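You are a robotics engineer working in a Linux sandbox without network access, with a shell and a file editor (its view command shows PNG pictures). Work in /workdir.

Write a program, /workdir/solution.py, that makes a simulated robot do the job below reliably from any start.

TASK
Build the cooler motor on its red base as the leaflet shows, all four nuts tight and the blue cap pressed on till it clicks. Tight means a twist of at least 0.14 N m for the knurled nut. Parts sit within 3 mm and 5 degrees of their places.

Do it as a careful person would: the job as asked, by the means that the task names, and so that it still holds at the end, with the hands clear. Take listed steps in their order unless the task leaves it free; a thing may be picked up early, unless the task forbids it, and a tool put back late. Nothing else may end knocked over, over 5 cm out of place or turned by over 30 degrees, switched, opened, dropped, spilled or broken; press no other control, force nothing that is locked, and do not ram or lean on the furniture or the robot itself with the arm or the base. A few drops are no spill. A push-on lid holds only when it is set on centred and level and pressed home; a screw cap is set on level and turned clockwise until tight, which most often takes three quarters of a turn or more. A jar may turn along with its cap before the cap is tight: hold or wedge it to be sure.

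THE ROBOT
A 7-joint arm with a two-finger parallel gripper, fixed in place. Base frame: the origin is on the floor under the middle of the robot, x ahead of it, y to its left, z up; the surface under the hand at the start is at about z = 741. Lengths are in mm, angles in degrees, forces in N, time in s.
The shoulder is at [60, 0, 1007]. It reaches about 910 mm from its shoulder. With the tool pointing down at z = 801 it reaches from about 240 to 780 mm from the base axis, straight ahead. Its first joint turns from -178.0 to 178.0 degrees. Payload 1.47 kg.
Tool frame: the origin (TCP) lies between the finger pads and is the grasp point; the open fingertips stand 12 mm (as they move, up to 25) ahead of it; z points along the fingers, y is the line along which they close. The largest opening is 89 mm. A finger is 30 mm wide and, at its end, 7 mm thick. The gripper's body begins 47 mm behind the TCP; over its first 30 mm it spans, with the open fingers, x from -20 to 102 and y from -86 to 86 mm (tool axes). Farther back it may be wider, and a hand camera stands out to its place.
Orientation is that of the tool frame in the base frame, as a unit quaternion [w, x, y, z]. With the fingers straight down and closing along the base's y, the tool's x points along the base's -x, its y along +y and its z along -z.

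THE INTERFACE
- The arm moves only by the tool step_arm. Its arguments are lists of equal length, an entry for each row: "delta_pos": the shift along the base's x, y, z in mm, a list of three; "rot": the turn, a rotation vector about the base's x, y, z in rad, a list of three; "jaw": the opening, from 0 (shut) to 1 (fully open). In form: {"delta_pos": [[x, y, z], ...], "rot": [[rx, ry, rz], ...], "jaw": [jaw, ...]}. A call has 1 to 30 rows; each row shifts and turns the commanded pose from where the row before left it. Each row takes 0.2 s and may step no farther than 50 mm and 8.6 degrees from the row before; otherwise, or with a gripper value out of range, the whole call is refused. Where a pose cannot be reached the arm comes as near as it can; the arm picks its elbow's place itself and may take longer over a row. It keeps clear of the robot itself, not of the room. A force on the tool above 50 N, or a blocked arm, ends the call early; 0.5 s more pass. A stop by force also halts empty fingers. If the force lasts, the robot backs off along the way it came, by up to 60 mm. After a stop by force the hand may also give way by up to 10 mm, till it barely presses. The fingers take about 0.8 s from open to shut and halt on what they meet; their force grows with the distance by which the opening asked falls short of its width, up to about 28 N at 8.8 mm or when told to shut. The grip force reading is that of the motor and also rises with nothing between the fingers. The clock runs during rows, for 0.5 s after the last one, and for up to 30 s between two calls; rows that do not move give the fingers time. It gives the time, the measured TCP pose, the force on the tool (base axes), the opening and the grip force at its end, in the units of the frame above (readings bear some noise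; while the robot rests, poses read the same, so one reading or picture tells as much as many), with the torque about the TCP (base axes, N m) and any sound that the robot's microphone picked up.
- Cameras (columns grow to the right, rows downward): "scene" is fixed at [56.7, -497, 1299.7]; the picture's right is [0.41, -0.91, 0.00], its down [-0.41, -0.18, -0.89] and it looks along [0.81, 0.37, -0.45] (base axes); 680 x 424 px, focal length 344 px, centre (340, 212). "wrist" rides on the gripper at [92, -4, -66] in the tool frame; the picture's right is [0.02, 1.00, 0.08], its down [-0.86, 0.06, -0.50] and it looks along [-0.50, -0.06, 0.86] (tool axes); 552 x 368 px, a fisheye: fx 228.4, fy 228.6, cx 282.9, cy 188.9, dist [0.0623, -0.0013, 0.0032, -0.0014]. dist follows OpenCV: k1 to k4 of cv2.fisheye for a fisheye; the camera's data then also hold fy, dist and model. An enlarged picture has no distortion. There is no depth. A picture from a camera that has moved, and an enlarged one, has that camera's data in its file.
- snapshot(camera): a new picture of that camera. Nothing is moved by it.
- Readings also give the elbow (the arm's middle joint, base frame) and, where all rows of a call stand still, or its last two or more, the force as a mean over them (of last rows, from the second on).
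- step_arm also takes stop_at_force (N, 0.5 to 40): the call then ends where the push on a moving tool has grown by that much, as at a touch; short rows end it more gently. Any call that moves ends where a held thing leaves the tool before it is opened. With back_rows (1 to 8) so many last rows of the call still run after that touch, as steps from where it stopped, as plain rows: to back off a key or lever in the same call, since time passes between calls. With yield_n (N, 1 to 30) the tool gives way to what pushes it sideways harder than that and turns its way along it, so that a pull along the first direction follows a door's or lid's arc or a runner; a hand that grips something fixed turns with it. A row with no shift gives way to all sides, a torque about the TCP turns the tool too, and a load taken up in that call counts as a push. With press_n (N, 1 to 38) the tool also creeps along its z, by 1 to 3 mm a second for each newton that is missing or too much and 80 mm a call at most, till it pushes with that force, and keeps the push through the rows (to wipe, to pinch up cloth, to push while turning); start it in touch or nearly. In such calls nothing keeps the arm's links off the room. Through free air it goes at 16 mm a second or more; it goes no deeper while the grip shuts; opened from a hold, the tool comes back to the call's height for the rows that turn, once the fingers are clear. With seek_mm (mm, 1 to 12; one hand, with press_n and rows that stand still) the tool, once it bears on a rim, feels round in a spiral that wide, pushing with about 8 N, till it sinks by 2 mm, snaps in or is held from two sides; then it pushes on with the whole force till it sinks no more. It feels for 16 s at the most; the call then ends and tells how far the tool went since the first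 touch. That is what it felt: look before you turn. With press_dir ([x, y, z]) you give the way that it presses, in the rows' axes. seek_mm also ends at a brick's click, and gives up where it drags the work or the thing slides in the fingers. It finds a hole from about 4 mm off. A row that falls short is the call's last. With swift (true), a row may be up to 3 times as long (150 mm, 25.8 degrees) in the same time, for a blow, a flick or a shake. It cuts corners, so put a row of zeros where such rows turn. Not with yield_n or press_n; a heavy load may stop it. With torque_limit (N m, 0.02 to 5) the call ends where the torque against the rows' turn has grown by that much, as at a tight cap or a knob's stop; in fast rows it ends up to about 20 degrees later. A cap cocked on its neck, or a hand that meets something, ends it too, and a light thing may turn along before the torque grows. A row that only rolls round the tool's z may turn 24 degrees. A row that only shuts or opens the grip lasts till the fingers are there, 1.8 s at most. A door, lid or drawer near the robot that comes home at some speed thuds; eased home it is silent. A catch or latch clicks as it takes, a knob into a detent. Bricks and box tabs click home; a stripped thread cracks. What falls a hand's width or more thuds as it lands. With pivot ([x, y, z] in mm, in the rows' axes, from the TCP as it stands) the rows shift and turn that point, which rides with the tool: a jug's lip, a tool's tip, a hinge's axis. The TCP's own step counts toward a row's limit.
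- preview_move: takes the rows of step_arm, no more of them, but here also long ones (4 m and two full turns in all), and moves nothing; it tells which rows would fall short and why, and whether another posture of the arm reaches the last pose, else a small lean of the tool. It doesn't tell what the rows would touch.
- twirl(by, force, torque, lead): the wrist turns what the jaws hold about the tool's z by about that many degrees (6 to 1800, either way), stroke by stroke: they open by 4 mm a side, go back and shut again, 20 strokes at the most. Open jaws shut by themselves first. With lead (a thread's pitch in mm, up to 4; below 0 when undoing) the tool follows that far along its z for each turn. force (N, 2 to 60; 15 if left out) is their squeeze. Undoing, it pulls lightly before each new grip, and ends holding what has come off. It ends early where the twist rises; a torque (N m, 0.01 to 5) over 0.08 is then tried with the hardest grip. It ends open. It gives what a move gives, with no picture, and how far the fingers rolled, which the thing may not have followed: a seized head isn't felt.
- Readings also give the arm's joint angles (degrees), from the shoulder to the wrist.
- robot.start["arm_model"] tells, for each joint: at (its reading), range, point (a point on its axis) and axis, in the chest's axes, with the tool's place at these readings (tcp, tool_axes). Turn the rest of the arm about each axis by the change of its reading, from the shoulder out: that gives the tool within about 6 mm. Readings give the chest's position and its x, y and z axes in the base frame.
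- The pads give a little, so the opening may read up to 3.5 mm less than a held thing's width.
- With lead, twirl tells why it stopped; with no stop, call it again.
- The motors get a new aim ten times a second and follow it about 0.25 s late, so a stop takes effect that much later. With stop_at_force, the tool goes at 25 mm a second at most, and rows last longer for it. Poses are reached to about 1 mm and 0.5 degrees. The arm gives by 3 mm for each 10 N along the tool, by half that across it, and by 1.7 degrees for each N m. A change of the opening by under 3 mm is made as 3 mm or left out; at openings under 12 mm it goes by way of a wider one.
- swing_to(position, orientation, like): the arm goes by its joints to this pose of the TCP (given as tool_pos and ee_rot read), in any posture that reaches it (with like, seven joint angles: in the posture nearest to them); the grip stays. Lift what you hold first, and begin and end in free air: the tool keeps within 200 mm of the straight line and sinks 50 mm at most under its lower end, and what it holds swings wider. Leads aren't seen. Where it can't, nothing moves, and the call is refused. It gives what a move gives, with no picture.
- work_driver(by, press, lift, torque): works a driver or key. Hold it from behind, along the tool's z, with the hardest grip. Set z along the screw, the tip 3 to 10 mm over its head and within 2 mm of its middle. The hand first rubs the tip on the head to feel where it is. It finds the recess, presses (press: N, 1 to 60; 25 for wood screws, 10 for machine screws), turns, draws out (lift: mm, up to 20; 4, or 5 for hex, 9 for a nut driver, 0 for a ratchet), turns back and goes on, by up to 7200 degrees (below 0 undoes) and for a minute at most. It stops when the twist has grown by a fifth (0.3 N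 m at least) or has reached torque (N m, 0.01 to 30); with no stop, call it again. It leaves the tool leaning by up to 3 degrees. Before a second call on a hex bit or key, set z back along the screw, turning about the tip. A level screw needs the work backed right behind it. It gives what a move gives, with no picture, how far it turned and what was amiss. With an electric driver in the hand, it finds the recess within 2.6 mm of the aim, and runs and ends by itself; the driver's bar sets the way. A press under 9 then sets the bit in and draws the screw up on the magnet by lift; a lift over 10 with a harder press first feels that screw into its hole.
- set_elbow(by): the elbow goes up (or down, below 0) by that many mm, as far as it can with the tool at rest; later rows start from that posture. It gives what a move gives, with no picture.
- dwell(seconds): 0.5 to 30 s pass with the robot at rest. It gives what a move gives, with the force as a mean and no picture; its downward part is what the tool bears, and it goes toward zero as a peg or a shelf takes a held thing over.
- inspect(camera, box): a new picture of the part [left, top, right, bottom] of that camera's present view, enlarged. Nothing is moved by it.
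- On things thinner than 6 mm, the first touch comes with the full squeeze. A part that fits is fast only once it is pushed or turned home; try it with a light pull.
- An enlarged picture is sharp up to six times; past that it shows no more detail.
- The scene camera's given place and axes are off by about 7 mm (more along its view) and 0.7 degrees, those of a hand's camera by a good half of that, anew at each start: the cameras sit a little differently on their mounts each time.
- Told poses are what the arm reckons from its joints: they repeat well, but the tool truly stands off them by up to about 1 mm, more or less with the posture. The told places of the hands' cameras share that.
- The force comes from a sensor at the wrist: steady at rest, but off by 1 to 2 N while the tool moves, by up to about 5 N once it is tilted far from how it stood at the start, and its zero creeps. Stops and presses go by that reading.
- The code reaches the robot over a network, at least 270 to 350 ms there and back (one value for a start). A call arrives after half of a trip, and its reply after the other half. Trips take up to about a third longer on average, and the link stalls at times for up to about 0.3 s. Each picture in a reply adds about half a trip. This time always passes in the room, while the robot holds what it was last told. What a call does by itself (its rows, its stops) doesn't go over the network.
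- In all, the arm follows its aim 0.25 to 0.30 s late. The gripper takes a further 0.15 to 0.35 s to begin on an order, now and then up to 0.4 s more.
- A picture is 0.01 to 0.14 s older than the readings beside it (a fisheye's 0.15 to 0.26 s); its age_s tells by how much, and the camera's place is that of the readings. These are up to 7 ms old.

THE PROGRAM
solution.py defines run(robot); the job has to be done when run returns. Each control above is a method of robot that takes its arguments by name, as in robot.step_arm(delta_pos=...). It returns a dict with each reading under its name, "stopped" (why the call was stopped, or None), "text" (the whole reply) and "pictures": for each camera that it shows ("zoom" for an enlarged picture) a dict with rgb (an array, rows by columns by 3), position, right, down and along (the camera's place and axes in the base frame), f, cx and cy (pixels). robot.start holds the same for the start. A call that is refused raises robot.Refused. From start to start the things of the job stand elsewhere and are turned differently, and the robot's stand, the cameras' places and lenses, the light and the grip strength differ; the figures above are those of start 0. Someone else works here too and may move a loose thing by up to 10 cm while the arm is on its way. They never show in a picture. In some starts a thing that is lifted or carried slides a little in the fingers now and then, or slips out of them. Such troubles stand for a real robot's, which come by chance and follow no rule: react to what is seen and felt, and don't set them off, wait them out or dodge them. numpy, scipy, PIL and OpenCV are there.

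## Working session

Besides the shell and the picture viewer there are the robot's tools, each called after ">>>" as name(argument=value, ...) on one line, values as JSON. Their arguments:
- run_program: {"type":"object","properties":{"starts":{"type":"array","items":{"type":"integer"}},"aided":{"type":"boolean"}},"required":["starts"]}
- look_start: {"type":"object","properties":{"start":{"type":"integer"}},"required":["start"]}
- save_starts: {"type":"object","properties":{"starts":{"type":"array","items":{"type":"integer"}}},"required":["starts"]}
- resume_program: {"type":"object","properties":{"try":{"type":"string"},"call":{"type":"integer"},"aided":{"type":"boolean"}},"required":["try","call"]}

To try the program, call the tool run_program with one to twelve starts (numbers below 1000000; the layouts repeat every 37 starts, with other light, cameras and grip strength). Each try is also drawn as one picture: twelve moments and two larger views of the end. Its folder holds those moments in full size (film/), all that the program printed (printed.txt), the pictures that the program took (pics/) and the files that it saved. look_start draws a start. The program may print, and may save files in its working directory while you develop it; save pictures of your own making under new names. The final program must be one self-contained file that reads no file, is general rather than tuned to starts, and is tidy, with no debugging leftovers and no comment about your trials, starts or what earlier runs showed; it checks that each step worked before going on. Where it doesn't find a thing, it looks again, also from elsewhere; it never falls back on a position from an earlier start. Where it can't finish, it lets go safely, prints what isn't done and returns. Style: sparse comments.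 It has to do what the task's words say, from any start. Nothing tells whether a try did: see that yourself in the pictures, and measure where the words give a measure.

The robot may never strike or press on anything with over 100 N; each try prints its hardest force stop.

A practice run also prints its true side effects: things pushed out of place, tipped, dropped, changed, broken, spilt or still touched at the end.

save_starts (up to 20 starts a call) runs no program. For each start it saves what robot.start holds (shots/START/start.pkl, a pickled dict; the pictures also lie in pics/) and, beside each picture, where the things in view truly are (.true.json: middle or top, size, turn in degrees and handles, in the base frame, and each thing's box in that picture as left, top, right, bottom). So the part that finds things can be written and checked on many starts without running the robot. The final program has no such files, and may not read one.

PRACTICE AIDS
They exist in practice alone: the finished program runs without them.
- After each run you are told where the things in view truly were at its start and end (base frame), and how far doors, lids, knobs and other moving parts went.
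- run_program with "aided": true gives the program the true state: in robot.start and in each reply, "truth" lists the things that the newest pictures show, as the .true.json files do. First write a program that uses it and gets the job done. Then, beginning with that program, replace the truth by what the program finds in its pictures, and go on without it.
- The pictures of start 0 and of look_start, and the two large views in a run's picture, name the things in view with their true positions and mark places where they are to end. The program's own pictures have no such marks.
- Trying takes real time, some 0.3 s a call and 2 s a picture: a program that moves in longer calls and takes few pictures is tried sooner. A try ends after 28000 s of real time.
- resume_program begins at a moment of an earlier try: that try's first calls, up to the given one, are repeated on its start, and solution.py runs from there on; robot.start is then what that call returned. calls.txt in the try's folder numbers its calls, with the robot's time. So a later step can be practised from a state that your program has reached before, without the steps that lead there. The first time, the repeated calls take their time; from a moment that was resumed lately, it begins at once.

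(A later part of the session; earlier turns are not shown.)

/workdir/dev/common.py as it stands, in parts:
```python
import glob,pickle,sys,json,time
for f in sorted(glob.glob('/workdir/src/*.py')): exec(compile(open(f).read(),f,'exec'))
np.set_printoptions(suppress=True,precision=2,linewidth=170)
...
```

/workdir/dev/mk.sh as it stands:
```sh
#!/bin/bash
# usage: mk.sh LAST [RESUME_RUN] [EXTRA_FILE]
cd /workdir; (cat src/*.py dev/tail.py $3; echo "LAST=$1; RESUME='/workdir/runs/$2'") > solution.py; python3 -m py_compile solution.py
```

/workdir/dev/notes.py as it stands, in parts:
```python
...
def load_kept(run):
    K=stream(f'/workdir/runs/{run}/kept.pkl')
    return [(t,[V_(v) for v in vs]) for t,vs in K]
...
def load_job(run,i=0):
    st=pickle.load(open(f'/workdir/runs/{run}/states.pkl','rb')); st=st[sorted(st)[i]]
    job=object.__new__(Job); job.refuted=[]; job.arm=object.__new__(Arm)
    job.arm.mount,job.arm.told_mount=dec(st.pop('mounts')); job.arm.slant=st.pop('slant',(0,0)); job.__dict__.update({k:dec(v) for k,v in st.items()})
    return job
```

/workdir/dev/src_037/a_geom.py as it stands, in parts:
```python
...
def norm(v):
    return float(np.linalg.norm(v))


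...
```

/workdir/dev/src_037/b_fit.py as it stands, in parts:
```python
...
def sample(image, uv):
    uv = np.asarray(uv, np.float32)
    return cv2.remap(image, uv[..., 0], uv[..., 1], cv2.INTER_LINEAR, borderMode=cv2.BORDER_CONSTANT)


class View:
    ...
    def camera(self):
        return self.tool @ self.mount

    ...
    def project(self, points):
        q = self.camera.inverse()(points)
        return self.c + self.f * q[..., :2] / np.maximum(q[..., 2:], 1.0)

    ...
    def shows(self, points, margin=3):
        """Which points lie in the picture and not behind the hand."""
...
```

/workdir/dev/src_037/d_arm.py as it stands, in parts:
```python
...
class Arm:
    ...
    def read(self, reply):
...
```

```bash
cd /workdir && grep -v -E "carry|things|push" runs/038_start61/log.txt | cut -c1-150 | head -50
```

```text
[1 0s 378r] 10:45:24
[1 0s 378r] resumed /workdir/runs/037_start61
[2 627s 379r] ===== rotor None 99 MB
[4 633s 383r]   #0 base score 0.73 share 1.00 d(tool) [ 0.34 -0.18  0.  ] s 1.000 rot [-0.   -0.   -0.02]
[4 633s 383r] TROUBLE no rotor is found within reach
[6 635s 384r]   #1 base score 0.74 share 1.00 d(tool) [-0.3  0.1 -0. ] s 1.000 rot [-0.   -0.    0.01]
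[32 702s 516r]   #2 askew rotor score 0.18 share 1.00 d(tool) [-58.82 -30.07  21.69] s 1.040 rot [-16.22 -21.03  -0.28]
[32 702s 516r]   #3 askew rotor score 0.18 share 1.00 d(tool) [-58.81 -30.07  21.72] s 1.040 rot [-16.22 -21.04  -0.27]
[36 737s 558r]   #4 askew rotor score 0.27 share 1.00 d(tool) [-3.92 -8.26 72.94] s 1.040 rot [ 3.96 -2.85 -0.06]
[36 737s 558r]   #5 askew rotor score 0.27 share 1.00 d(tool) [-3.91 -8.25 72.94] s 1.040 rot [ 3.96 -2.85 -0.06]
[40 771s 586r]   #6 askew rotor score 0.44 share 1.00 d(tool) [ -5.84 -39.93  27.7 ] s 1.040 rot [23.72 -8.09 -0.16]
[40 771s 586r]   #7 askew rotor score 0.44 share 1.00 d(tool) [ -5.82 -39.93  27.7 ] s 1.040 rot [23.73 -8.08 -0.17]
[40 771s 586r] ODD rotor [ 666. -115.] level 73 tilt 30 from base [ -47. -146.]
[40 771s 586r] pick rotor [661.68 -83.75 755.8 ] 25 -77.925 0 0.0 12.163 move 0
[42 791s 595r]   #8 spot rotor score 0.42 share 1.00 d(tool) [ 0.15 -0.08 -0.  ] s 1.000 rot [ 0.   -0.    0.31]
[46 799s 600r]   #9 spot rotor score 0.33 share 0.89 d(tool) [ 1.06 -0.05 -0.  ] s 1.000 rot [ 0.   -0.    0.19]
[46 799s 600r]    joint [ 0.09 -0.01  1.75] 0.377
[47 801s 601r] grip  0 12.0 27.9 [0.7 0.2 0.2] [-40.02  -1.57 115.87]
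[48 801s 602r]   #10 hand rotor score 0.29 share 0.78 d(tool) [ 0.44 -1.66 -0.05] s 1.000 rot [ 0.02 -0.11  0.  ]
[50 807s 607r]   #11 hand rotor score 0.15 share 0.78 d(tool) [0.53 0.1  0.35] s 1.000 rot [-0.02  0.14  0.  ]
[51 807s 609r]   #12 hand rotor score 0.34 share 0.87 d(tool) [27.4   2.16 16.11] s 1.000 rot [-0.01 15.52 -0.  ]
[51 807s 609r] SLID [27.4   2.16 16.11] [-0.01 15.52 -0.  ] 0.336 0.289
[53 813s 614r]   #13 hand rotor score 0.28 share 0.88 d(tool) [-1.3  -0.64 -0.16] s 1.000 rot [-0.05 -0.31  0.  ]
[54 817s 617r] set down [ 659.42 -124.07  742.89] [ 0.46  0.29 10.43] [-6.7, 23.7, -4.3, 102.2, -0.8, 44.9, 2.0] [ 0.5 -0.3 -2.4]
[56 822s 621r] set down [ 659.42 -124.07  742.89] [ 3.86 -0.61 10.63] [-6.7, 24.3, -4.3, 101.2, -0.7, 45.3, 1.9] [ 0.3  0.1 -1.8]
[58 828s 626r] set down [ 659.42 -124.07  742.89] [-3.14  1.09 10.63] [-6.6, 23.1, -4.4, 103.0, -0.9, 44.7, 2.0] [ 0.5  0.1 -1.9]
[60 834s 630r] set down [ 659.42 -124.07  742.89] [ 1.06  3.39 10.53] [-6.3, 23.7, -4.3, 102.2, -0.9, 44.9, 2.4] [ 0.3 -0.1 -2.2]
[62 839s 634r] set down [ 659.42 -124.07  742.89] [-0.04 -3.41 10.43] [-6.9, 23.7, -4.4, 102.1, -0.7, 44.9, 1.6] [ 0.4 -0.1 -2.2]
[64 845s 639r] set down [ 659.42 -124.07  742.89] [ 6.76 -1.41 10.53] [-6.9, 24.9, -4.3, 100.3, -0.6, 45.6, 1.2] [ 0.3 -0.1 -2.5]
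[66 851s 644r] set down [ 659.42 -124.07  742.89] [-6.34  1.39 10.33] [-6.5, 22.5, -4.4, 104.1, -0.9, 44.2, 1.8] [ 0.5  0.1 -2.5]
[68 858s 648r] set down [ 659.42 -124.07  742.89] [ 1.96  6.59 10.43] [-6.0, 23.7, -4.3, 102.1, -1.0, 44.9, 2.5] [ 0.5 -0.2 -2.3]
[70 864s 654r] set down [ 659.42 -124.07  742.89] [-0.74 -7.11 10.53] [-7.1, 23.8, -4.7, 102.1, -0.6, 44.9, 1.4] [ 0.5 -0.2 -2.2]
[72 868s 657r] pick rotor [ 659.42 -124.07  742.89] 0 -11.694 0 0.0 12.163 fit 0
[74 870s 660r]   #14 spot rotor score 0.10 share 1.00 d(tool) [2.65 0.77 0.01] s 1.000 rot [-0.  0.  0.]
[74 870s 660r] TROUBLE the rotor is not where it was
[76 873s 662r]   #15 base score 0.74 share 1.00 d(tool) [-0.2  -0.07  0.  ] s 1.000 rot [-0.    0.   -0.01]
[97 901s 715r] pick rotor [ 664.15 -182.91  771.41] 100 -66.876 0 0 12.163 move 0
[100 939s 732r]   #16 spot rotor score 0.72 share 0.98 d(tool) [ 0.12 -0.22  0.  ] s 1.000 rot [-0.   -0.   -0.24]
[104 947s 737r]   #17 spot rotor score 0.61 share 0.59 d(tool) [ 1.14 -0.84 -0.  ] s 1.000 rot [0.   0.   0.63]
[105 949s 738r] grip  0 11.5 28.5 [0.7 0.  0.4] [-64.22  -0.     0.51]
[106 949s 738r]   #18 hand rotor score 0.61 share 0.51 d(tool) [ 1.67 -0.13 -0.07] s 1.000 rot [-0.01 -0.43  0.  ]
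[109 958s 745r]   #19 hand rotor score 0.56 share 0.49 d(tool) [-1.54 -0.77  0.13] s 1.000 rot [-0.01 -0.53  0.  ]
[110 958s 747r]   #20 hand rotor score 0.45 share 0.51 d(tool) [-7.27 -0.73  1.89] s 1.000 rot [-0.   -0.19  0.  ]
[110 958s 747r] SLID [-1.54 -0.77  0.13] [-0.01 -0.53  0.  ] 0.558 0.614
[112 963s 750r]   #21 hand rotor score 0.58 share 0.50 d(tool) [ 0.01  0.04 -0.14] s 1.000 rot [ 0.   -0.28  0.  ]
[113 967s 752r] set down [ 726.9  -303.01  771.41] [ 0.3  -0.32 -0.37] [-13.2, 56.8, -22.6, 66.9, 21.6, 60.6, 139.8] [-0.4  0.5 -2. ]
[114 968s 753r] pick rotor [ 726.9  -303.01  771.41] 100 3.002 55 -15 12.163 right 0
[118 981s 760r]   #22 spot rotor score 0.78 share 0.75 d(tool) [ 0.16 -2.45  0.23] s 1.000 rot [-0.04 -0.    0.03]
[123 991s 766r]   #23 spot rotor score 0.51 share 0.99 d(tool) [-0.63  1.88 -0.9 ] s 1.000 rot [-0.16 -0.    0.11]
[124 994s 767r] grip  0 12.0 27.9 [-0.4 -1.2  0.1] [45.12  0.   66.81]
```

```bash
cd /workdir && export OMP_NUM_THREADS=1 && python3 - <<'E'
exec(open('/workdir/dev/notes.py').read())
K=load_kept('037_start62'); job=load_job('037_start62',-1)
views=K[-1][1]+K[-2][1]
X,Y=np.meshgrid(np.arange(1000,180,-1.0),np.arange(820,-820,-1.0),indexing='ij')
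P=np.stack([X,Y,0*X+job.table],-1); out=np.zeros(X.shape+(3,),'f4'); best=np.full(X.shape,1e9)
for v in views:
    d=np.linalg.norm(P[...,:2]-v.camera.p[:2],axis=-1); ok=v.shows(P)&(d<best)
    out[ok]=sample(v.rgb,v.project(P))[ok]; best[ok]=d[ok]
cv2.imwrite('pics/a.png',cv2.resize(out.astype('u1'),None,fx=0.8,fy=0.8,interpolation=cv2.INTER_AREA)[...,::-1])
E
```

```text
(no output)
```

View /workdir/pics/a.png

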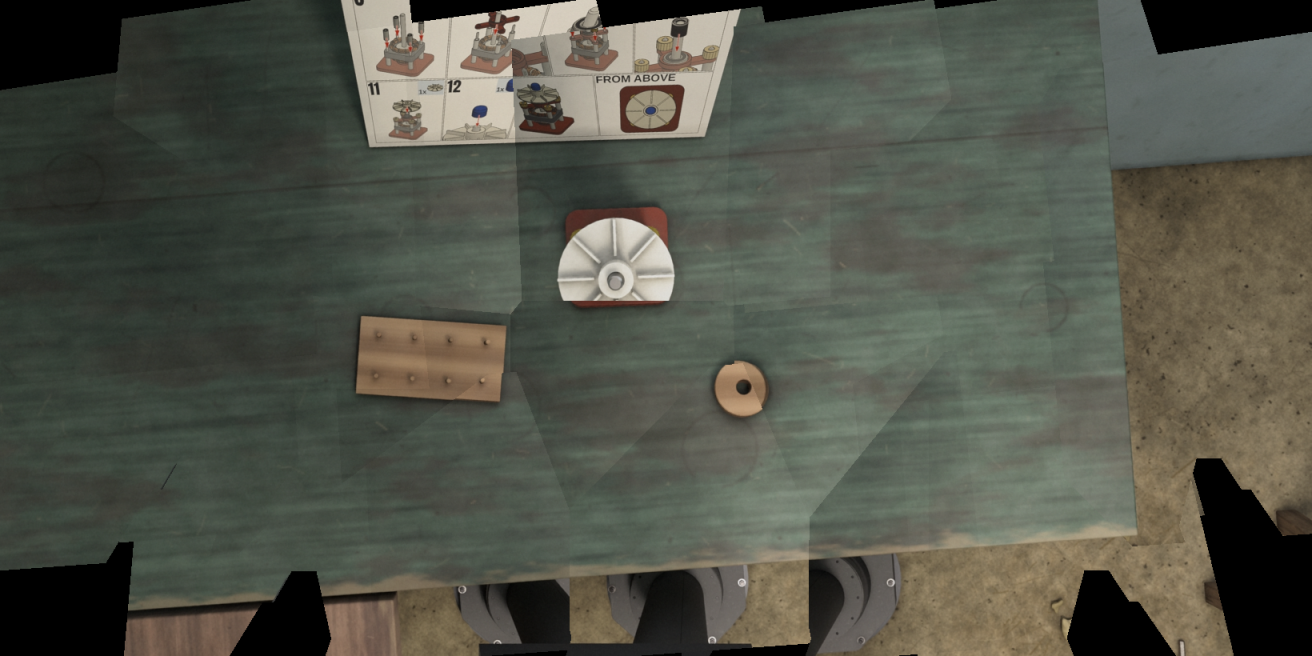

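```bash
cd /workdir && sed -i "s/^QUOTA=.*/QUOTA={'cap':2,'fan':1}/" dev/inj2.py && dev/mk.sh 20 "" dev/inj2.py
```

```text
(no output)
```

>>> run_program(starts=[76,77,78,81,82,84,85,86,88,89], aided=true)

```text
start 76: the program ran to its end; ended at 1916 s after 981 calls; force stops 0; side effects: none; picture: runs/039_start76/film.png
truly, at the start (base frame, mm): motor base middle [641.0, -14.0, 791.0], turned -119.0 degrees; sealed bearing middle [740.0, 70.0, 742.0], turned -89.0 degrees; sealed bearing middle [811.0, 125.0, 742.0], turned -79.0 degrees; stud spacer middle [467.0, 232.0, 761.0], turned -68.0 degrees; stud spacer middle [468.0, 192.0, 761.0], turned 148.0 degrees; stud spacer middle [471.0, 166.0, 761.0], turned -115.0 degrees; stud spacer middle [477.0, 124.0, 761.0], turned -98.0 degrees; stud spacer middle [515.0, 245.0, 761.0], turned -11.0 degrees; stud spacer middle [542.0, 207.0, 761.0], turned 164.0 degrees; stud spacer middle [511.0, 145.0, 761.0], turned 179.0 degrees; stud spacer middle [511.0, 109.0, 761.0], turned -55.0 degrees; rewound stator middle [557.0, -206.0, 758.0], turned -104.0 degrees; motor rotor middle [582.0, -355.0, 805.0], turned -83.0 degrees; bearing bracket middle [710.0, -193.0, 744.0], turned -73.0 degrees; shaft sleeve middle [689.0, 154.0, 746.0], turned -99.0 degrees; cooling fan middle [793.0, -332.0, 748.0], turned -92.0 degrees
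truly, at the end (base frame, mm): motor base middle [640.0, -14.0, 791.0], turned -119.0 degrees; stud spacer middle [652.0, -59.0, 810.0], turned 101.0 degrees; rewound stator middle [640.0, -14.0, 787.0], turned -119.0 degrees; motor rotor middle [640.0, -14.0, 824.0], turned -78.0 degrees; bearing bracket middle [640.0, -14.0, 830.0], turned -29.0 degrees; cooling fan middle [640.0, -14.0, 869.0], turned -29.0 degrees; knurled nut middle [628.0, 30.0, 835.0], turned 167.0 degrees; knurled nut middle [652.0, -59.0, 835.0], turned 180.0 degrees; knurled nut middle [595.0, -27.0, 835.0], turned -176.0 degrees; shaft cap middle [640.0, -14.0, 889.0], turned -107.0 degrees; peg board middle [505.0, 172.0, 747.0], turned -89.0 degrees

start 77: the program ran to its end; ended at 1694 s after 843 calls; force stops 0; side effects: none; picture: runs/039_start77/film.png
truly, at the start (base frame, mm): motor base middle [595.0, -3.0, 790.0], turned -80.0 degrees; sealed bearing middle [755.0, 12.0, 745.0], turned -78.0 degrees; sealed bearing middle [780.0, 80.0, 745.0], turned -103.0 degrees; stud spacer middle [554.0, 270.0, 762.0], turned 144.0 degrees; stud spacer middle [558.0, 238.0, 762.0], turned -119.0 degrees; stud spacer middle [554.0, 191.0, 762.0], turned -23.0 degrees; stud spacer middle [557.0, 144.0, 762.0], turned 39.0 degrees; stud spacer middle [587.0, 256.0, 762.0], turned -101.0 degrees; stud spacer middle [596.0, 195.0, 762.0], turned 126.0 degrees; stud spacer middle [587.0, 167.0, 762.0], turned -141.0 degrees; stud spacer middle [597.0, 140.0, 762.0], turned -48.0 degrees; rewound stator middle [485.0, -161.0, 760.0], turned -49.0 degrees; motor rotor middle [621.0, -309.0, 804.0], turned 152.0 degrees; bearing bracket middle [714.0, -344.0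, 747.0], turned -87.0 degrees; shaft sleeve middle [656.0, 229.0, 748.0], turned -75.0 degrees; cooling fan middle [754.0, -153.0, 750.0], turned -64.0 degrees
truly, at the end (base frame, mm): motor base middle [595.0, -3.0, 790.0], turned -80.0 degrees; stud spacer middle [630.0, -29.0, 808.0], turned 35.0 degrees; stud spacer middle [570.0, -39.0, 765.0], turned 33.0 degrees; stud spacer middle [560.0, 22.0, 808.0], turned -166.0 degrees; stud spacer middle [570.0, -39.0, 808.0], turned 48.0 degrees; rewound stator middle [595.0, -4.0, 787.0], turned 10.0 degrees; motor rotor middle [595.0, -3.0, 821.0], turned -169.0 degrees; bearing bracket middle [594.0, -3.0, 828.0], turned -80.0 degrees; cooling fan middle [595.0, -3.0, 863.0], turned -35.0 degrees; knurled nut middle [570.0, -39.0, 832.0], turned 61.0 degrees; knurled nut middle [559.0, 22.0, 832.0], turned 18.0 degrees; shaft cap middle [595.0, -3.0, 883.0], turned -120.0 degrees; peg board middle [582.0, 198.0, 749.0], turned -86.0 degrees

start 78: the program ran to its end; ended at 1935 s after 990 calls; force stops 0; side effects: none; picture: runs/039_start78/film.png
truly, at the start (base frame, mm): motor base middle [665.0, 37.0, 800.0], turned -92.0 degrees; sealed bearing middle [691.0, 133.0, 754.0], turned -96.0 degrees; sealed bearing middle [701.0, 207.0, 754.0], turned -86.0 degrees; stud spacer middle [506.0, 253.0, 772.0], turned -141.0 degrees; stud spacer middle [520.0, 230.0, 772.0], turned -160.0 degrees; stud spacer middle [530.0, 164.0, 772.0], turned -160.0 degrees; stud spacer middle [534.0, 137.0, 772.0], turned -58.0 degrees; stud spacer middle [543.0, 286.0, 772.0], turned 139.0 degrees; stud spacer middle [543.0, 221.0, 772.0], turned 10.0 degrees; stud spacer middle [552.0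, 199.0, 772.0], turned -2.0 degrees; stud spacer middle [555.0, 156.0, 772.0], turned -27.0 degrees; rewound stator middle [521.0, -137.0, 769.0], turned -94.0 degrees; motor rotor middle [505.0, -258.0, 813.0], turned -72.0 degrees; bearing bracket middle [678.0, -317.0, 756.0], turned -83.0 degrees; shaft sleeve middle [748.0, 248.0, 757.0], turned -109.0 degrees; cooling fan middle [766.0, -128.0, 759.0], turned -79.0 degrees
truly, at the end (base frame, mm): motor base middle [665.0, 38.0, 800.0], turned -92.0 degrees; stud spacer middle [635.0, 70.0, 774.0], turned -96.0 degrees; stud spacer middle [635.0, 70.0, 817.0], turned 85.0 degrees; stud spacer middle [633.0, 8.0, 817.0], turned -54.0 degrees; stud spacer middle [697.0, 67.0, 774.0], turned 158.0 degrees; stud spacer middle [697.0, 68.0, 817.0], turned -2.0 degrees; rewound stator middle [665.0, 38.0, 796.0], turned -92.0 degrees; motor rotor middle [665.0, 38.0, 831.0], turned -44.0 degrees; bearing bracket middle [665.0, 38.0, 837.0], turned -2.0 degrees; cooling fan middle [665.0, 38.0, 873.0], turned -92.0 degrees; knurled nut middle [697.0, 67.0, 842.0], turned 56.0 degrees; knurled nut middle [635.0, 70.0, 842.0], turned 60.0 degrees; knurled nut middle [633.0, 8.0, 842.0], turned 57.0 degrees; shaft cap middle [665.0, 38.0, 892.0], turned 70.0 degrees; peg board middle [535.0, 208.0, 758.0], turned -83.0 degrees; rotor block middle [504.0, -258.0, 757.0], turned -72.0 degrees

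start 81: the program ran to its end; ended at 1770 s after 890 calls; force stops 0; side effects: none; picture: runs/039_start81/film.png
truly, at the start (base frame, mm): motor base middle [597.0, -115.0, 801.0], turned -69.0 degrees; sealed bearing middle [800.0, -31.0, 754.0], turned -75.0 degrees; sealed bearing middle [795.0, 62.0, 754.0], turned -123.0 degrees; stud spacer middle [492.0, 188.0, 772.0], turned 159.0 degrees; stud spacer middle [534.0, 150.0, 772.0], turned 115.0 degrees; stud spacer middle [566.0, 124.0, 772.0], turned 140.0 degrees; stud spacer middle [586.0, 81.0, 772.0], turned 86.0 degrees; stud spacer middle [547.0, 232.0, 772.0], turned -4.0 degrees; stud spacer middle [558.0, 180.0, 772.0], turned -77.0 degrees; stud spacer middle [591.0, 174.0, 772.0], turned 7.0 degrees; stud spacer middle [599.0, 109.0, 772.0], turned 19.0 degrees; rewound stator middle [638.0, -251.0, 770.0], turned -84.0 degrees; motor rotor middle [514.0, -360.0, 814.0], turned 178.0 degrees; bearing bracket middle [743.0, -237.0, 756.0], turned -74.0 degrees; shaft sleeve middle [734.0, 77.0, 758.0], turned -90.0 degrees; cooling fan middle [625.0, -389.0, 760.0], turned -105.0 degrees
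truly, at the end (base frame, mm): motor base middle [597.0, -114.0, 801.0], turned -70.0 degrees; rewound stator middle [597.0, -114.0, 797.0], turned -69.0 degrees; motor rotor middle [597.0, -114.0, 832.0], turned -123.0 degrees; bearing bracket middle [597.0, -114.0, 839.0], turned -70.0 degrees; cooling fan middle [597.0, -114.0, 875.0], turned -115.0 degrees; knurled nut middle [556.0, -96.0, 843.0], turned 80.0 degrees; knurled nut middle [615.0, -74.0, 843.0], turned 104.0 degrees; shaft cap middle [597.0, -114.0, 895.0], turned -165.0 degrees; peg board middle [560.0, 153.0, 759.0], turned -57.0 degrees

start 82: the program ran to its end; ended at 1849 s after 932 calls; force stops 0; side effects: none; picture: runs/039_start82/film.png
truly, at the start (base frame, mm): motor base middle [655.0, 34.0, 788.0], turned -114.0 degrees; sealed bearing middle [746.0, 174.0, 740.0], turned -73.0 degrees; sealed bearing middle [733.0, 238.0, 740.0], turned -78.0 degrees; stud spacer middle [435.0, 199.0, 759.0], turned 176.0 degrees; stud spacer middle [434.0, 156.0, 759.0], turned -79.0 degrees; stud spacer middle [445.0, 120.0, 759.0], turned -99.0 degrees; stud spacer middle [425.0, 106.0, 759.0], turned -26.0 degrees; stud spacer middle [496.0, 228.0, 759.0], turned -67.0 degrees; stud spacer middle [485.0, 188.0, 759.0], turned -85.0 degrees; stud spacer middle [468.0, 131.0, 759.0], turned 36.0 degrees; stud spacer middle [481.0, 105.0, 759.0], turned -159.0 degrees; rewound stator middle [482.0, -56.0, 756.0], turned -105.0 degrees; motor rotor middle [632.0, -189.0, 801.0], turned 2.0 degrees; bearing bracket middle [728.0, -109.0, 742.0], turned -94.0 degrees; shaft sleeve middle [711.0, 352.0, 744.0], turned -102.0 degrees; cooling fan middle [795.0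, -237.0, 746.0], turned -78.0 degrees
truly, at the end (base frame, mm): motor base middle [655.0, 34.0, 788.0], turned -114.0 degrees; stud spacer middle [697.0, 50.0, 806.0], turned -69.0 degrees; stud spacer middle [613.0, 18.0, 806.0], turned 13.0 degrees; stud spacer middle [639.0, 76.0, 806.0], turned -135.0 degrees; rewound stator middle [655.0, 34.0, 784.0], turned -114.0 degrees; motor rotor middle [655.0, 34.0, 820.0], turned -3.0 degrees; bearing bracket middle [655.0, 34.0, 826.0], turned -115.0 degrees; cooling fan middle [655.0, 34.0, 863.0], turned 56.0 degrees; knurled nut middle [612.0, 18.0, 831.0], turned 142.0 degrees; knurled nut middle [639.0, 76.0, 831.0], turned 79.0 degrees; shaft cap middle [655.0, 34.0, 884.0], turned 30.0 degrees; peg board middle [463.0, 150.0, 745.0], turned -89.0 degrees; rotor block middle [632.0, -188.0, 744.0], turned -58.0 degrees

start 84: the program ran to its end; ended at 1708 s after 847 calls; force stops 0; side effects: none; picture: runs/039_start84/film.png
truly, at the start (base frame, mm): motor base middle [657.0, -86.0, 782.0], turned -89.0 degrees; sealed bearing middle [797.0, -5.0, 736.0], turned -122.0 degrees; sealed bearing middle [773.0, 69.0, 736.0], turned -133.0 degrees; stud spacer middle [591.0, 149.0, 754.0], turned -80.0 degrees; stud spacer middle [566.0, 127.0, 754.0], turned 100.0 degrees; stud spacer middle [572.0, 104.0, 754.0], turned -164.0 degrees; stud spacer middle [576.0, 72.0, 754.0], turned -165.0 degrees; stud spacer middle [617.0, 173.0, 754.0], turned -5.0 degrees; stud spacer middle [617.0, 140.0, 754.0], turned 47.0 degrees; stud spacer middle [629.0, 91.0, 754.0], turned -15.0 degrees; stud spacer middle [602.0, 31.0, 754.0], turned 55.0 degrees; rewound stator middle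 [597.0, -225.0, 752.0], turned -63.0 degrees; motor rotor middle [448.0, -242.0, 795.0], turned 106.0 degrees; bearing bracket middle [737.0, -422.0, 738.0], turned -104.0 degrees; shaft sleeve middle [735.0, 135.0, 740.0], turned -73.0 degrees; cooling fan middle [749.0, -198.0, 742.0], turned -77.0 degrees
truly, at the end (base frame, mm): motor base middle [656.0, -86.0, 782.0], turned -89.0 degrees; sealed bearing middle [656.0, -85.0, 822.0], turned -141.0 degrees; stud spacer middle [686.0, -54.0, 799.0], turned -89.0 degrees; stud spacer middle [626.0, -117.0, 799.0], turned -167.0 degrees; stud spacer middle [625.0, -55.0, 799.0], turned 169.0 degrees; stud spacer middle [626.0, -117.0, 757.0], turned -122.0 degrees; stud spacer middle [687.0, -115.0, 799.0], turned 47.0 degrees; rewound stator middle [656.0, -86.0, 778.0], turned 1.0 degrees; motor rotor middle [656.0, -85.0, 812.0], turned 138.0 degrees; bearing bracket middle [656.0, -85.0, 819.0], turned -89.0 degrees; shaft sleeve middle [656.0, -85.0, 835.0], turned -83.0 degrees; cooling fan middle [678.0, -233.0, 742.0], turned 23.0 degrees; knurled nut middle [625.0, -56.0, 823.0], turned 27.0 degrees; knurled nut middle [686.0, -54.0, 823.0], turned 47.0 degrees; knurled nut middle [687.0, -116.0, 823.0], turned 43.0 degrees; knurled nut middle [626.0, -117.0, 823.0], turned 72.0 degrees

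start 85: the program ran to its end; ended at 1863 s after 949 calls; force stops 0; side effects: none; picture: runs/039_start85/film.png
truly, at the start (base frame, mm): motor base middle [630.0, -57.0, 802.0], turned -93.0 degrees; sealed bearing middle [761.0, -87.0, 755.0], turned -127.0 degrees; sealed bearing middle [814.0, 76.0, 755.0], turned -112.0 degrees; stud spacer middle [574.0, 274.0, 773.0], turned -171.0 degrees; stud spacer middle [584.0, 217.0, 773.0], turned 89.0 degrees; stud spacer middle [554.0, 154.0, 773.0], turned 130.0 degrees; stud spacer middle [565.0, 124.0, 773.0], turned 179.0 degrees; stud spacer middle [611.0, 247.0, 773.0], turned -70.0 degrees; stud spacer middle [626.0, 190.0, 773.0], turned 117.0 degrees; stud spacer middle [599.0, 165.0, 773.0], turned 121.0 degrees; stud spacer middle [583.0, 140.0, 773.0], turned 81.0 degrees; rewound stator middle [602.0, -194.0, 771.0], turned -88.0 degrees; motor rotor middle [615.0, -317.0, 816.0], turned -14.0 degrees; bearing bracket middle [723.0, -248.0, 757.0], turned -83.0 degrees; shaft sleeve middle [769.0, 143.0, 759.0], turned -103.0 degrees; cooling fan middle [702.0, -374.0, 761.0], turned -107.0 degrees
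truly, at the end (base frame, mm): motor base middle [630.0, -57.0, 802.0], turned -93.0 degrees; stud spacer middle [599.0, -24.0, 820.0], turned 45.0 degrees; rewound stator middle [630.0, -57.0, 798.0], turned -3.0 degrees; motor rotor middle [630.0, -57.0, 834.0], turned 13.0 degrees; bearing bracket middle [630.0, -57.0, 840.0], turned -93.0 degrees; cooling fan middle [630.0, -57.0, 877.0], turned -93.0 degrees; knurled nut middle [600.0, -24.0, 845.0], turned -161.0 degrees; shaft cap middle [630.0, -57.0, 897.0], turned -116.0 degrees; peg board middle [591.0, 193.0, 760.0], turned -106.0 degrees

start 86: the program ran to its end; ended at 1772 s after 871 calls; force stops 0; side effects: none; picture: runs/039_start86/film.png
truly, at the start (base frame, mm): motor base middle [669.0, 57.0, 789.0], turned -56.0 degrees; sealed bearing middle [746.0, 163.0, 744.0], turned -79.0 degrees; sealed bearing middle [743.0, 242.0, 744.0], turned -70.0 degrees; stud spacer middle [427.0, 239.0, 761.0], turned -46.0 degrees; stud spacer middle [435.0, 211.0, 761.0], turned 166.0 degrees; stud spacer middle [466.0, 165.0, 761.0], turned -69.0 degrees; stud spacer middle [464.0, 130.0, 761.0], turned -105.0 degrees; stud spacer middle [483.0, 266.0, 761.0], turned 96.0 degrees; stud spacer middle [478.0, 227.0, 761.0], turned 81.0 degrees; stud spacer middle [502.0, 213.0, 761.0], turned -112.0 degrees; stud spacer middle [511.0, 140.0, 761.0], turned -116.0 degrees; rewound stator middle [453.0, -53.0, 759.0], turned -109.0 degrees; motor rotor middle [512.0, -270.0, 802.0], turned -148.0 degrees; bearing bracket middle [726.0, -153.0, 746.0], turned -78.0 degrees; shaft sleeve middle [818.0, 240.0, 747.0], turned -80.0 degrees; cooling fan middle [743.0, -286.0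, 749.0], turned -99.0 degrees
truly, at the end (base frame, mm): motor base middle [668.0, 57.0, 789.0], turned -56.0 degrees; stud spacer middle [626.0, 66.0, 764.0], turned -118.0 degrees; stud spacer middle [660.0, 15.0, 807.0], turned 167.0 degrees; stud spacer middle [626.0, 66.0, 807.0], turned -122.0 degrees; rewound stator middle [668.0, 57.0, 785.0], turned -56.0 degrees; motor rotor middle [668.0, 58.0, 820.0], turned -84.0 degrees; bearing bracket middle [668.0, 58.0, 826.0], turned -56.0 degrees; cooling fan middle [669.0, 58.0, 862.0], turned -101.0 degrees; knurled nut middle [626.0, 66.0, 831.0], turned -165.0 degrees; knurled nut middle [660.0, 15.0, 831.0], turned -152.0 degrees; shaft cap middle [668.0, 58.0, 881.0], turned -41.0 degrees; peg board middle [471.0, 208.0, 748.0], turned -68.0 degrees; rotor block middle [511.0, -269.0, 747.0], turned -70.0 degrees

start 88: the program ran to its end; ended at 2053 s after 1026 calls; force stops 0; side effects: wm fan was dropped, not set down; picture: runs/039_start88/film.png
truly, at the start (base frame, mm): motor base middle [652.0, -13.0, 782.0], turned -133.0 degrees; sealed bearing middle [753.0, 54.0, 736.0], turned -87.0 degrees; sealed bearing middle [773.0, 153.0, 736.0], turned -85.0 degrees; stud spacer middle [621.0, 275.0, 754.0], turned 25.0 degrees; stud spacer middle [616.0, 245.0, 754.0], turned -174.0 degrees; stud spacer middle [610.0, 192.0, 754.0], turned 91.0 degrees; stud spacer middle [628.0, 174.0, 754.0], turned 178.0 degrees; stud spacer middle [688.0, 268.0, 754.0], turned 74.0 degrees; stud spacer middle [659.0, 266.0, 754.0], turned 99.0 degrees; stud spacer middle [662.0, 198.0, 754.0], turned 3.0 degrees; stud spacer middle [655.0, 150.0, 754.0], turned -111.0 degrees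; rewound stator middle [485.0, -142.0, 752.0], turned -98.0 degrees; motor rotor middle [583.0, -254.0, 795.0], turned -123.0 degrees; bearing bracket middle [606.0, -144.0, 738.0], turned -95.0 degrees; shaft sleeve middle [880.0, 188.0, 740.0], turned -80.0 degrees; cooling fan middle [700.0, -299.0, 742.0], turned -78.0 degrees
truly, at the end (base frame, mm): motor base middle [651.0, -13.0, 782.0], turned -133.0 degrees; sealed bearing middle [651.0, -13.0, 823.0], turned -132.0 degrees; stud spacer middle [653.0, -56.0, 800.0], turned -64.0 degrees; stud spacer middle [695.0, -11.0, 800.0], turned 119.0 degrees; stud spacer middle [608.0, -14.0, 800.0], turned 43.0 degrees; stud spacer middle [650.0, 31.0, 800.0], turned 161.0 degrees; stud spacer middle [608.0, -15.0, 757.0], turned 58.0 degrees; stud spacer middle [650.0, 31.0, 757.0], turned 101.0 degrees; rewound stator middle [651.0, -13.0, 778.0], turned -133.0 degrees; motor rotor middle [651.0, -13.0, 813.0], turned -140.0 degrees; bearing bracket middle [651.0, -12.0, 819.0], turned -133.0 degrees; shaft sleeve middle [651.0, -13.0, 836.0], turned -136.0 degrees; cooling fan middle [588.0, -102.0, 742.0], turned -77.0 degrees; knurled nut middle [695.0, -11.0, 824.0], turned 147.0 degrees; knurled nut middle [653.0, -57.0, 824.0], turned 33.0 degrees; knurled nut middle [650.0, 31.0, 824.0], turned 69.0 degrees

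start 89: the program ran to its end; ended at 1987 s after 991 calls; force stops 0; side effects: none; picture: runs/039_start89/film.png
truly, at the start (base frame, mm): motor base middle [655.0, -28.0, 801.0], turned -77.0 degrees; sealed bearing middle [800.0, 149.0, 755.0], turned -89.0 degrees; sealed bearing middle [669.0, 206.0, 755.0], turned -83.0 degrees; stud spacer middle [503.0, 196.0, 773.0], turned -1.0 degrees; stud spacer middle [505.0, 160.0, 773.0], turned 153.0 degrees; stud spacer middle [519.0, 137.0, 773.0], turned 27.0 degrees; stud spacer middle [506.0, 92.0, 773.0], turned -44.0 degrees; stud spacer middle [520.0, 237.0, 773.0], turned -36.0 degrees; stud spacer middle [528.0, 177.0, 773.0], turned -74.0 degrees; stud spacer middle [543.0, 121.0, 773.0], turned 165.0 degrees; stud spacer middle [576.0, 118.0, 773.0], turned 95.0 degrees; rewound stator middle [521.0, -180.0, 770.0], turned -116.0 degrees; motor rotor middle [593.0, -306.0, 815.0], turned -84.0 degrees; bearing bracket middle [825.0, -267.0, 756.0], turned -92.0 degrees; shaft sleeve middle [653.0, 327.0, 758.0], turned -139.0 degrees; cooling fan middle [695.0, -166.0, 760.0], turned -91.0 degrees
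truly, at the end (base frame, mm): motor base middle [655.0, -28.0, 801.0], turned -77.0 degrees; stud spacer middle [632.0, -66.0, 819.0], turned -121.0 degrees; stud spacer middle [617.0, -4.0, 819.0], turned 122.0 degrees; stud spacer middle [679.0, 10.0, 776.0], turned -100.0 degrees; stud spacer middle [678.0, 10.0, 819.0], turned -80.0 degrees; stud spacer middle [617.0, -5.0, 776.0], turned 171.0 degrees; rewound stator middle [655.0, -28.0, 797.0], turned -77.0 degrees; motor rotor middle [655.0, -28.0, 833.0], turned -39.0 degrees; bearing bracket middle [655.0, -27.0, 839.0], turned -77.0 degrees; cooling fan middle [655.0, -28.0, 876.0], turned -76.0 degrees; knurled nut middle [632.0, -66.0, 844.0], turned -21.0 degrees; knurled nut middle [617.0, -5.0, 844.0], turned -119.0 degrees; knurled nut middle [678.0, 10.0, 844.0], turned -40.0 degrees; shaft cap middle [655.0, -28.0, 896.0], turned -148.0 degrees; peg board middle [529.0, 159.0, 759.0], turned -78.0 degrees
```

```bash
cd /workdir && for s in 76 77 78 81 82 84 85 86 88 89; do echo "== $s $(grep -c 'ALL DONE' runs/039_start$s/log.txt)"; grep -E "INJECT|UNSEEN|ODD|TROUBLE|PHANT|examine|Error|askew fan" runs/039_start$s/log.txt | sed -E 's/^\[([0-9]+) [^]]*\]/\1/; s/TROUBLE the part slipped.*/slip/; s/TROUBLE //; s/share.*//' | cut -c1-80 | tr '\n' '|'; echo; done
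```

```text
== 76 1
66 the fingers did not close on the bearing|300 slip|408 slip|738 INJECT fan|740 slip|766 UNSEEN fan [ 654. -127.] level 19 tilt 9 from base [-89. -66.]|766 PHANTOM fan [ 653. -124.  748.] 0 0.603|769 the fan is not where it was|793 UNSEEN fan [ 654. -127.] level 19 tilt 9 from base [-89. -65.]|793 PHANTOM fan [ 656. -130.  748.] 0 0.519|851 INJECT cap|853 slip|883 examine [0.24, 0.31, 0.11, 0.51]|917 INJECT cap|919 slip|949 examine [0.79, 0.18, 0.22, 0.13]|
== 77 1
669 INJECT fan|671 slip|729 INJECT cap|731 slip|760 examine [0.77, 0.18, 0.25, 0.19]|768 INJECT cap|770 slip|800 examine [0.67, 0.18, 0.22, 0.19]|
== 78 1
191 the fingers did not close on the stator|682 INJECT fan|684 slip|754 INJECT cap|756 slip|785 examine [0.37, 0.14, 0.45, 0.19]|828 INJECT cap|830 slip|859 examine [0.37, 0.24, 0.56, 0.15]|907 the cap is not where it was|935 examine [0.24, 0.24, 0.12, 0.68]|
== 81 1
380 slip|680 INJECT fan|682 slip|739 INJECT cap|741 slip|770 examine [0.39, 0.26, 0.56, 0.18]|815 INJECT cap|817 slip|846 examine [0.79, 0.23, 0.26, 0.15]|
== 82 1
546 the fingers did not close on the nut|679 INJECT fan|681 slip|712   #175 askew fan score 0.59 |712   #176 askew fan score 0.59 |712 ODD fan [ 619. -268.] level 20 tilt 10 from base [-286.  -91.]|758 INJECT cap|760 slip|789 examine [0.38, 0.17, 0.55, 0.13]|845 INJECT cap|847 slip|876 examine [0.23, 0.26, 0.11, 0.74]|
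== 84 0
647 INJECT fan|649 slip|681   #172 askew fan score 0.35 |681   #173 askew fan score 0.35 |697 UNSEEN fan [ 678. -233.] level 11 tilt 180 from base [  20. -153.]|708 the fan is not on its guide|737   #181 askew fan score 0.30 |737   #182 askew fan score 0.30 |753 UNSEEN fan [ 678. -233.] level 11 tilt 180 from base [  20. -153.]|753 no fan is found within reach|783   #186 askew fan score 0.36 |783   #187 askew fan score 0.36 |799 UNSEEN fan [ 678. -233.] level 11 tilt 180 from base [  20. -153.]|799 no fan is found within reach|829   #191 askew fan score 0.33 |829   #192 askew fan score 0.33 |845 UNSEEN fan [ 678. -233.] level 11 tilt 180 from base [  20. -152.]|845 given up: no fan is found within reach|
== 85 1
66 slip|228 slip|577 the fingers did not close on the nut|757 INJECT fan|759 slip|790   #184 askew fan score 0.78 |790   #185 askew fan score 0.78 |790 ODD fan [ 569. -287.] level 24 tilt 15 from base [ -49. -231.]|833 INJECT cap|835 slip|865 examine [0.19, 0.23, 0.13, 0.77]|886 INJECT cap|888 slip|918 examine [0.75, 0.16, 0.2, 0.12]|
== 86 1
624 INJECT fan|626 slip|662 slip|719 INJECT cap|721 slip|749 examine [0.4, 0.19, 0.52, 0.16]|793 INJECT cap|795 slip|824 examine [0.24, 0.71, 0.14, 0.25]|
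== 88 0
335 slip|392 the fingers did not close on the bearing|633 slip|774 INJECT fan|776 slip|802 UNSEEN fan [ 672. -121.] level 18 tilt 9 from base [-67. -91.]|802 PHANTOM fan [ 671. -118.  741.] 0 0.605|824 slip|857   #195 askew fan score 0.31 |857   #196 askew fan score 0.31 |873 UNSEEN fan [ 588. -102.] level 11 tilt 180 from base [-111.  -14.]|884 the fan is not on its guide|914   #204 askew fan score 0.30 |914   #205 askew fan score 0.30 |930 UNSEEN fan [ 588. -102.] level 11 tilt 180 from base [-111.  -14.]|930 no fan is found within reach|961   #209 askew fan score 0.32 |961   #210 askew fan score 0.32 |977 UNSEEN fan [ 588. -102.] level 11 tilt 180 from base [-111.  -14.]|977 no fan is found within reach|1008   #214 askew fan score 0.34 |1008   #215 askew fan score 0.34 |1024 UNSEEN fan [ 588. -102.] level 11 tilt 180 from base [-111.  -14.]|1024 given up: no fan is found within reach|
== 89 1
313 slip|716 INJECT fan|718 slip|775 INJECT cap|777 slip|806 examine [0.39, 0.22, 0.43, 0.13]|820 the cap is not where it was|847 examine [0.38, 0.15, 0.52, 0.17]|891 INJECT cap|893 slip|922 examine [0.39, 0.18, 0.52, 0.2]|
```

```bash
cd /workdir && export OMP_NUM_THREADS=1 && cp -r src dev/src_039 && cat > dev/final.py <<'E'
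import glob,re,ast,collections
text=''.join(open(f).read() for f in sorted(glob.glob('/workdir/src/*.py')))
text=''.join(l for l in text.splitlines(True) if not re.match(r'\s*(log|note|keep|debug)\(',l))
text=re.sub(r'\n+(# -{20,})',r'\n\n\n\1',text).rstrip()+'\n'
open('/workdir/solution.py','w').write(text)
tree=ast.parse(text)
uses=collections.Counter(n.id for n in ast.walk(tree) if isinstance(n,ast.Name) and isinstance(n.ctx,ast.Load))
attrs=collections.Counter(n.attr for n in ast.walk(tree) if isinstance(n,ast.Attribute) and isinstance(n.ctx,ast.Load))
defined=set(dir(__builtins__))
for n in ast.walk(tree):
    if isinstance(n,(ast.FunctionDef,ast.ClassDef)):
        defined.add(n.name)
        if not uses[n.name] and not attrs[n.name] and not n.name.startswith('__') and n.name!='run': print('unused def',n.name)
    if isinstance(n,ast.Name) and isinstance(n.ctx,ast.Store):
        defined.add(n.id)
        if not uses[n.id] and n.id!='_': print('unused name',n.id,n.lineno)
    if isinstance(n,ast.Attribute) and isinstance(n.ctx,ast.Store) and not attrs[n.attr]: print('unused attr',n.attr,n.lineno)
    if isinstance(n,ast.arg): defined.add(n.arg)
    if isinstance(n,ast.ExceptHandler): defined.add(n.name)
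    if isinstance(n,ast.alias):
        defined.add(n.asname or n.name)
        if not uses[n.asname or n.name]: print('unused import',n.name)
    if isinstance(n,ast.FunctionDef):
        st={m.id for m in ast.walk(n) if isinstance(m,ast.Name) and isinstance(m.ctx,ast.Store)}|{a.arg for a in n.args.args}
        ld={m.id for m in ast.walk(n) if isinstance(m,ast.Name) and isinstance(m.ctx,ast.Load)}
        if st-ld-{'_','self'}: print('unused local',n.name,st-ld-{'_','self'})
print('undefined',set(uses)-defined)
L=text.splitlines(); print(len(L),'lines; over 125:',[i+1 for i,l in enumerate(L) if len(l)>125])
E
python3 dev/final.py; grep -n "#" solution.py | grep -v -- "-----" | cut -c1-170; grep -n -i -E "trial|start [0-9]|earlier run|debug|truth|open\(" solution.py; sed -n 75,160p src/e_find.py
```

```text
unused local find_leaflet {'count'}
undefined set()
1887 lines; over 125: [413, 461, 1067, 1069, 1115, 1222, 1435, 1436, 1626]
239:# An edge's sign is the way that the colour changes from its outer to its inner side.
424:# width: where it is gripped; grip: the fingertips' height on it; period: its symmetry, 0 if it is round.
455:# Parts that can lie on their side: tilt and height of the axis, and where along it the lowest finger corner goes.
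484:# The leaflet's steps, with heights of each part's underside above that of the base: where it meets its guide (mouth),
485:# where it is surely on it (caught), how far it is led by the fingers (release) and where it ends (home).
507:GIVE = 0.7  # mm that the arm yields for each newton from below
976:# Places of the hand over the table, and the patches that it looks at from each.
983:# Tool poses round the base for calibrating the camera: outward, sideways, up, spin, lean.
987:AHEAD = 4.0  # The hand's body fits between the studs with the motor's axis this far on the camera's side of the TCP.
1337:# offset: where along the tool's x the part is held; purpose: to "fit" it, to "move" it or to "right" it;
1338:# rise: how much higher than usual the fingers stay.
1341:# Leans of the tool, each with how far it may then be spun from the outward direction.
1405:        # Leaning fingers take the part at their lower corner, or else as far from it as leaves them deep enough.
1610:PRESS = 42.0  # N
1611:TIGHT = 0.14  # N m
1616:# Where to try for a guide, in mm outwards and sideways of where it is seen; a touch shoves the arm outwards.
1713:        # A bearing finds its seat only if the fingertips drag the leaning shaft upright.
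    def unpack(x):
        return told @ Pose(x[:3], from_rotvec(np.radians(x[3:6]))), x[6:8], upright(x[8:11], x[11], x[12] / 100)

    def misfit(x, seen):
        mount, slant, pose = unpack(x)
        rest = [x[:3] / 4, x[3:8] / 0.4, [0 if table is None else (x[10] - table) / 0.05]]
        for view, points, rays in seen:
            q = view.corrected(mount, slant).camera.inverse()(pose(points))
            rest.append(np.cross(q, rays).ravel() / 0.2)
        return np.concatenate(rest)

    x = np.r_[np.zeros(8), base.p, base.yaw, 100 * base.s]
    for name, points, reach in (("plate", marks[::2], 20), ("base", marks, 3), ("base", marks, 1)):
        mount, slant, base = unpack(x)
        sizes = (0.94, 0.96, 0.98, 1, 1.02, 1.04, 1.06) if name == "plate" else (1,)
        seen = []
        for raw in views:
            view = raw.corrected(mount, slant)
            _, pose = search(view, SHAPES[name], [Pose(base.p, base.R, base.s * k) for k in sizes], reach)
            pose = fit([view], SHAPES[name], pose, [3, 3, 3, 0.5, 0.5, 2, 0], reach=min(reach, 2.5))
            if pose.score > 0.45:
                seen.append((raw, points, unit(view.camera.inverse()(pose(points)))))
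        if len(seen) < 5:
            raise Trouble("the base does not show well enough to calibrate the camera")
        result = least_squares(misfit, x, args=(seen,), loss="soft_l1")
        x = result.x
    log("calibrated", x, 0.2 * float(np.sqrt(np.mean(result.fun[9:] ** 2))))
    if np.sqrt(np.mean(result.fun[9:] ** 2)) > 2:
        raise Trouble("the pictures of the base do not agree")
    return unpack(x)


def colour(view, points):
    points = points[view.shows(points)]
    if not len(points):
        return np.ones(3)
    return np.median(sample(view.rgb, view.project(points)[None])[0], axis=0) + 4


def colour_fits(view, kind, pose):
    """Whether the thing's colour suits its kind."""
    probes = {"plate": (56, 12), "bracket": (18.5, 13.5), "nut": (6.5, 11.8), "cap": (8.5, 9), "sleeve": (6, 16)}
    if pose.lying:
        probes = {name: (9 if name == "sleeve" else 3, PARTS[name].height / 2) for name in LYING}
    if kind not in probes:
        return True
    r, g, b = colour(view, pose(ring(*probes[kind], ANY)[:, :3]))
    dim, usual = np.percentile(view.rgb[::8, ::8, 1], (25, 50)) + 4
    if kind == "nut":
        return g > max(1.1 * b, 0.68 * r, 1.15 * dim) and r > 0.95 * g or b > 215
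    if kind == "cap":
        return b > 1.35 * r and b > 1.15 * g
    if kind == "sleeve":
        return g < min(0.9 * colour(view, pose.p + ring(24, 0, ANY)[:, :3])[1], usual) and max(r, b) < 1.45 * g
    return (r > 1.3 * g) == (kind in ("plate", "bracket"))


def find_leaflet(views, z):
    """The two ends of the leaflet's foot: the longest straight step from table to paper."""
    step = 2.0
    x, y = np.meshgrid(np.arange(600, 1100, step), np.arange(-520, 520, step), indexing="ij")
    points = np.stack([x, y, np.full_like(x, z)], -1)
    light, nearest = np.full(x.shape, np.nan, np.float32), np.full(x.shape, np.inf)
    for view in views:
        distance = np.linalg.norm(points - view.camera.p, axis=-1)
        better = view.shows(points) & (distance < nearest)
        light[better] = np.log(sample(view.rgb, view.project(points)).min(-1) + 10.0)[better]
        nearest[better] = distance[better]
    light = ndimage.median_filter(light, 3)
    longest, ends = 250 / step, None
    u, v = np.meshgrid(np.arange(-160, 160, step), np.arange(-480, 480, step), indexing="ij")
    for yaw in np.arange(-45, 45, 1.0):
        grid = np.array([830, 0, z]) + u[..., None] * along(yaw) + v[..., None] * along(yaw + 90)
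        image = ndimage.map_coordinates(light, [(grid[..., 0] - 600) / step, (grid[..., 1] + 520) / step],
                                        order=0, cval=np.nan)
        rises = np.minimum(image[7:-2], image[9:]) - np.maximum(image[3:-6], image[:-9]) > 0.25
        rises = ndimage.binary_closing(rises, np.ones((1, 8)))
        runs, count = ndimage.label(rises, [[0, 0, 0], [1, 1, 1], [0, 0, 0]])
        for rows, columns in ndimage.find_objects(runs):
            if columns.stop - columns.start > longest:
                longest = columns.stop - columns.start
                ends = grid[rows.start + 5, [columns.start, columns.stop - 1]]
    return ends
```

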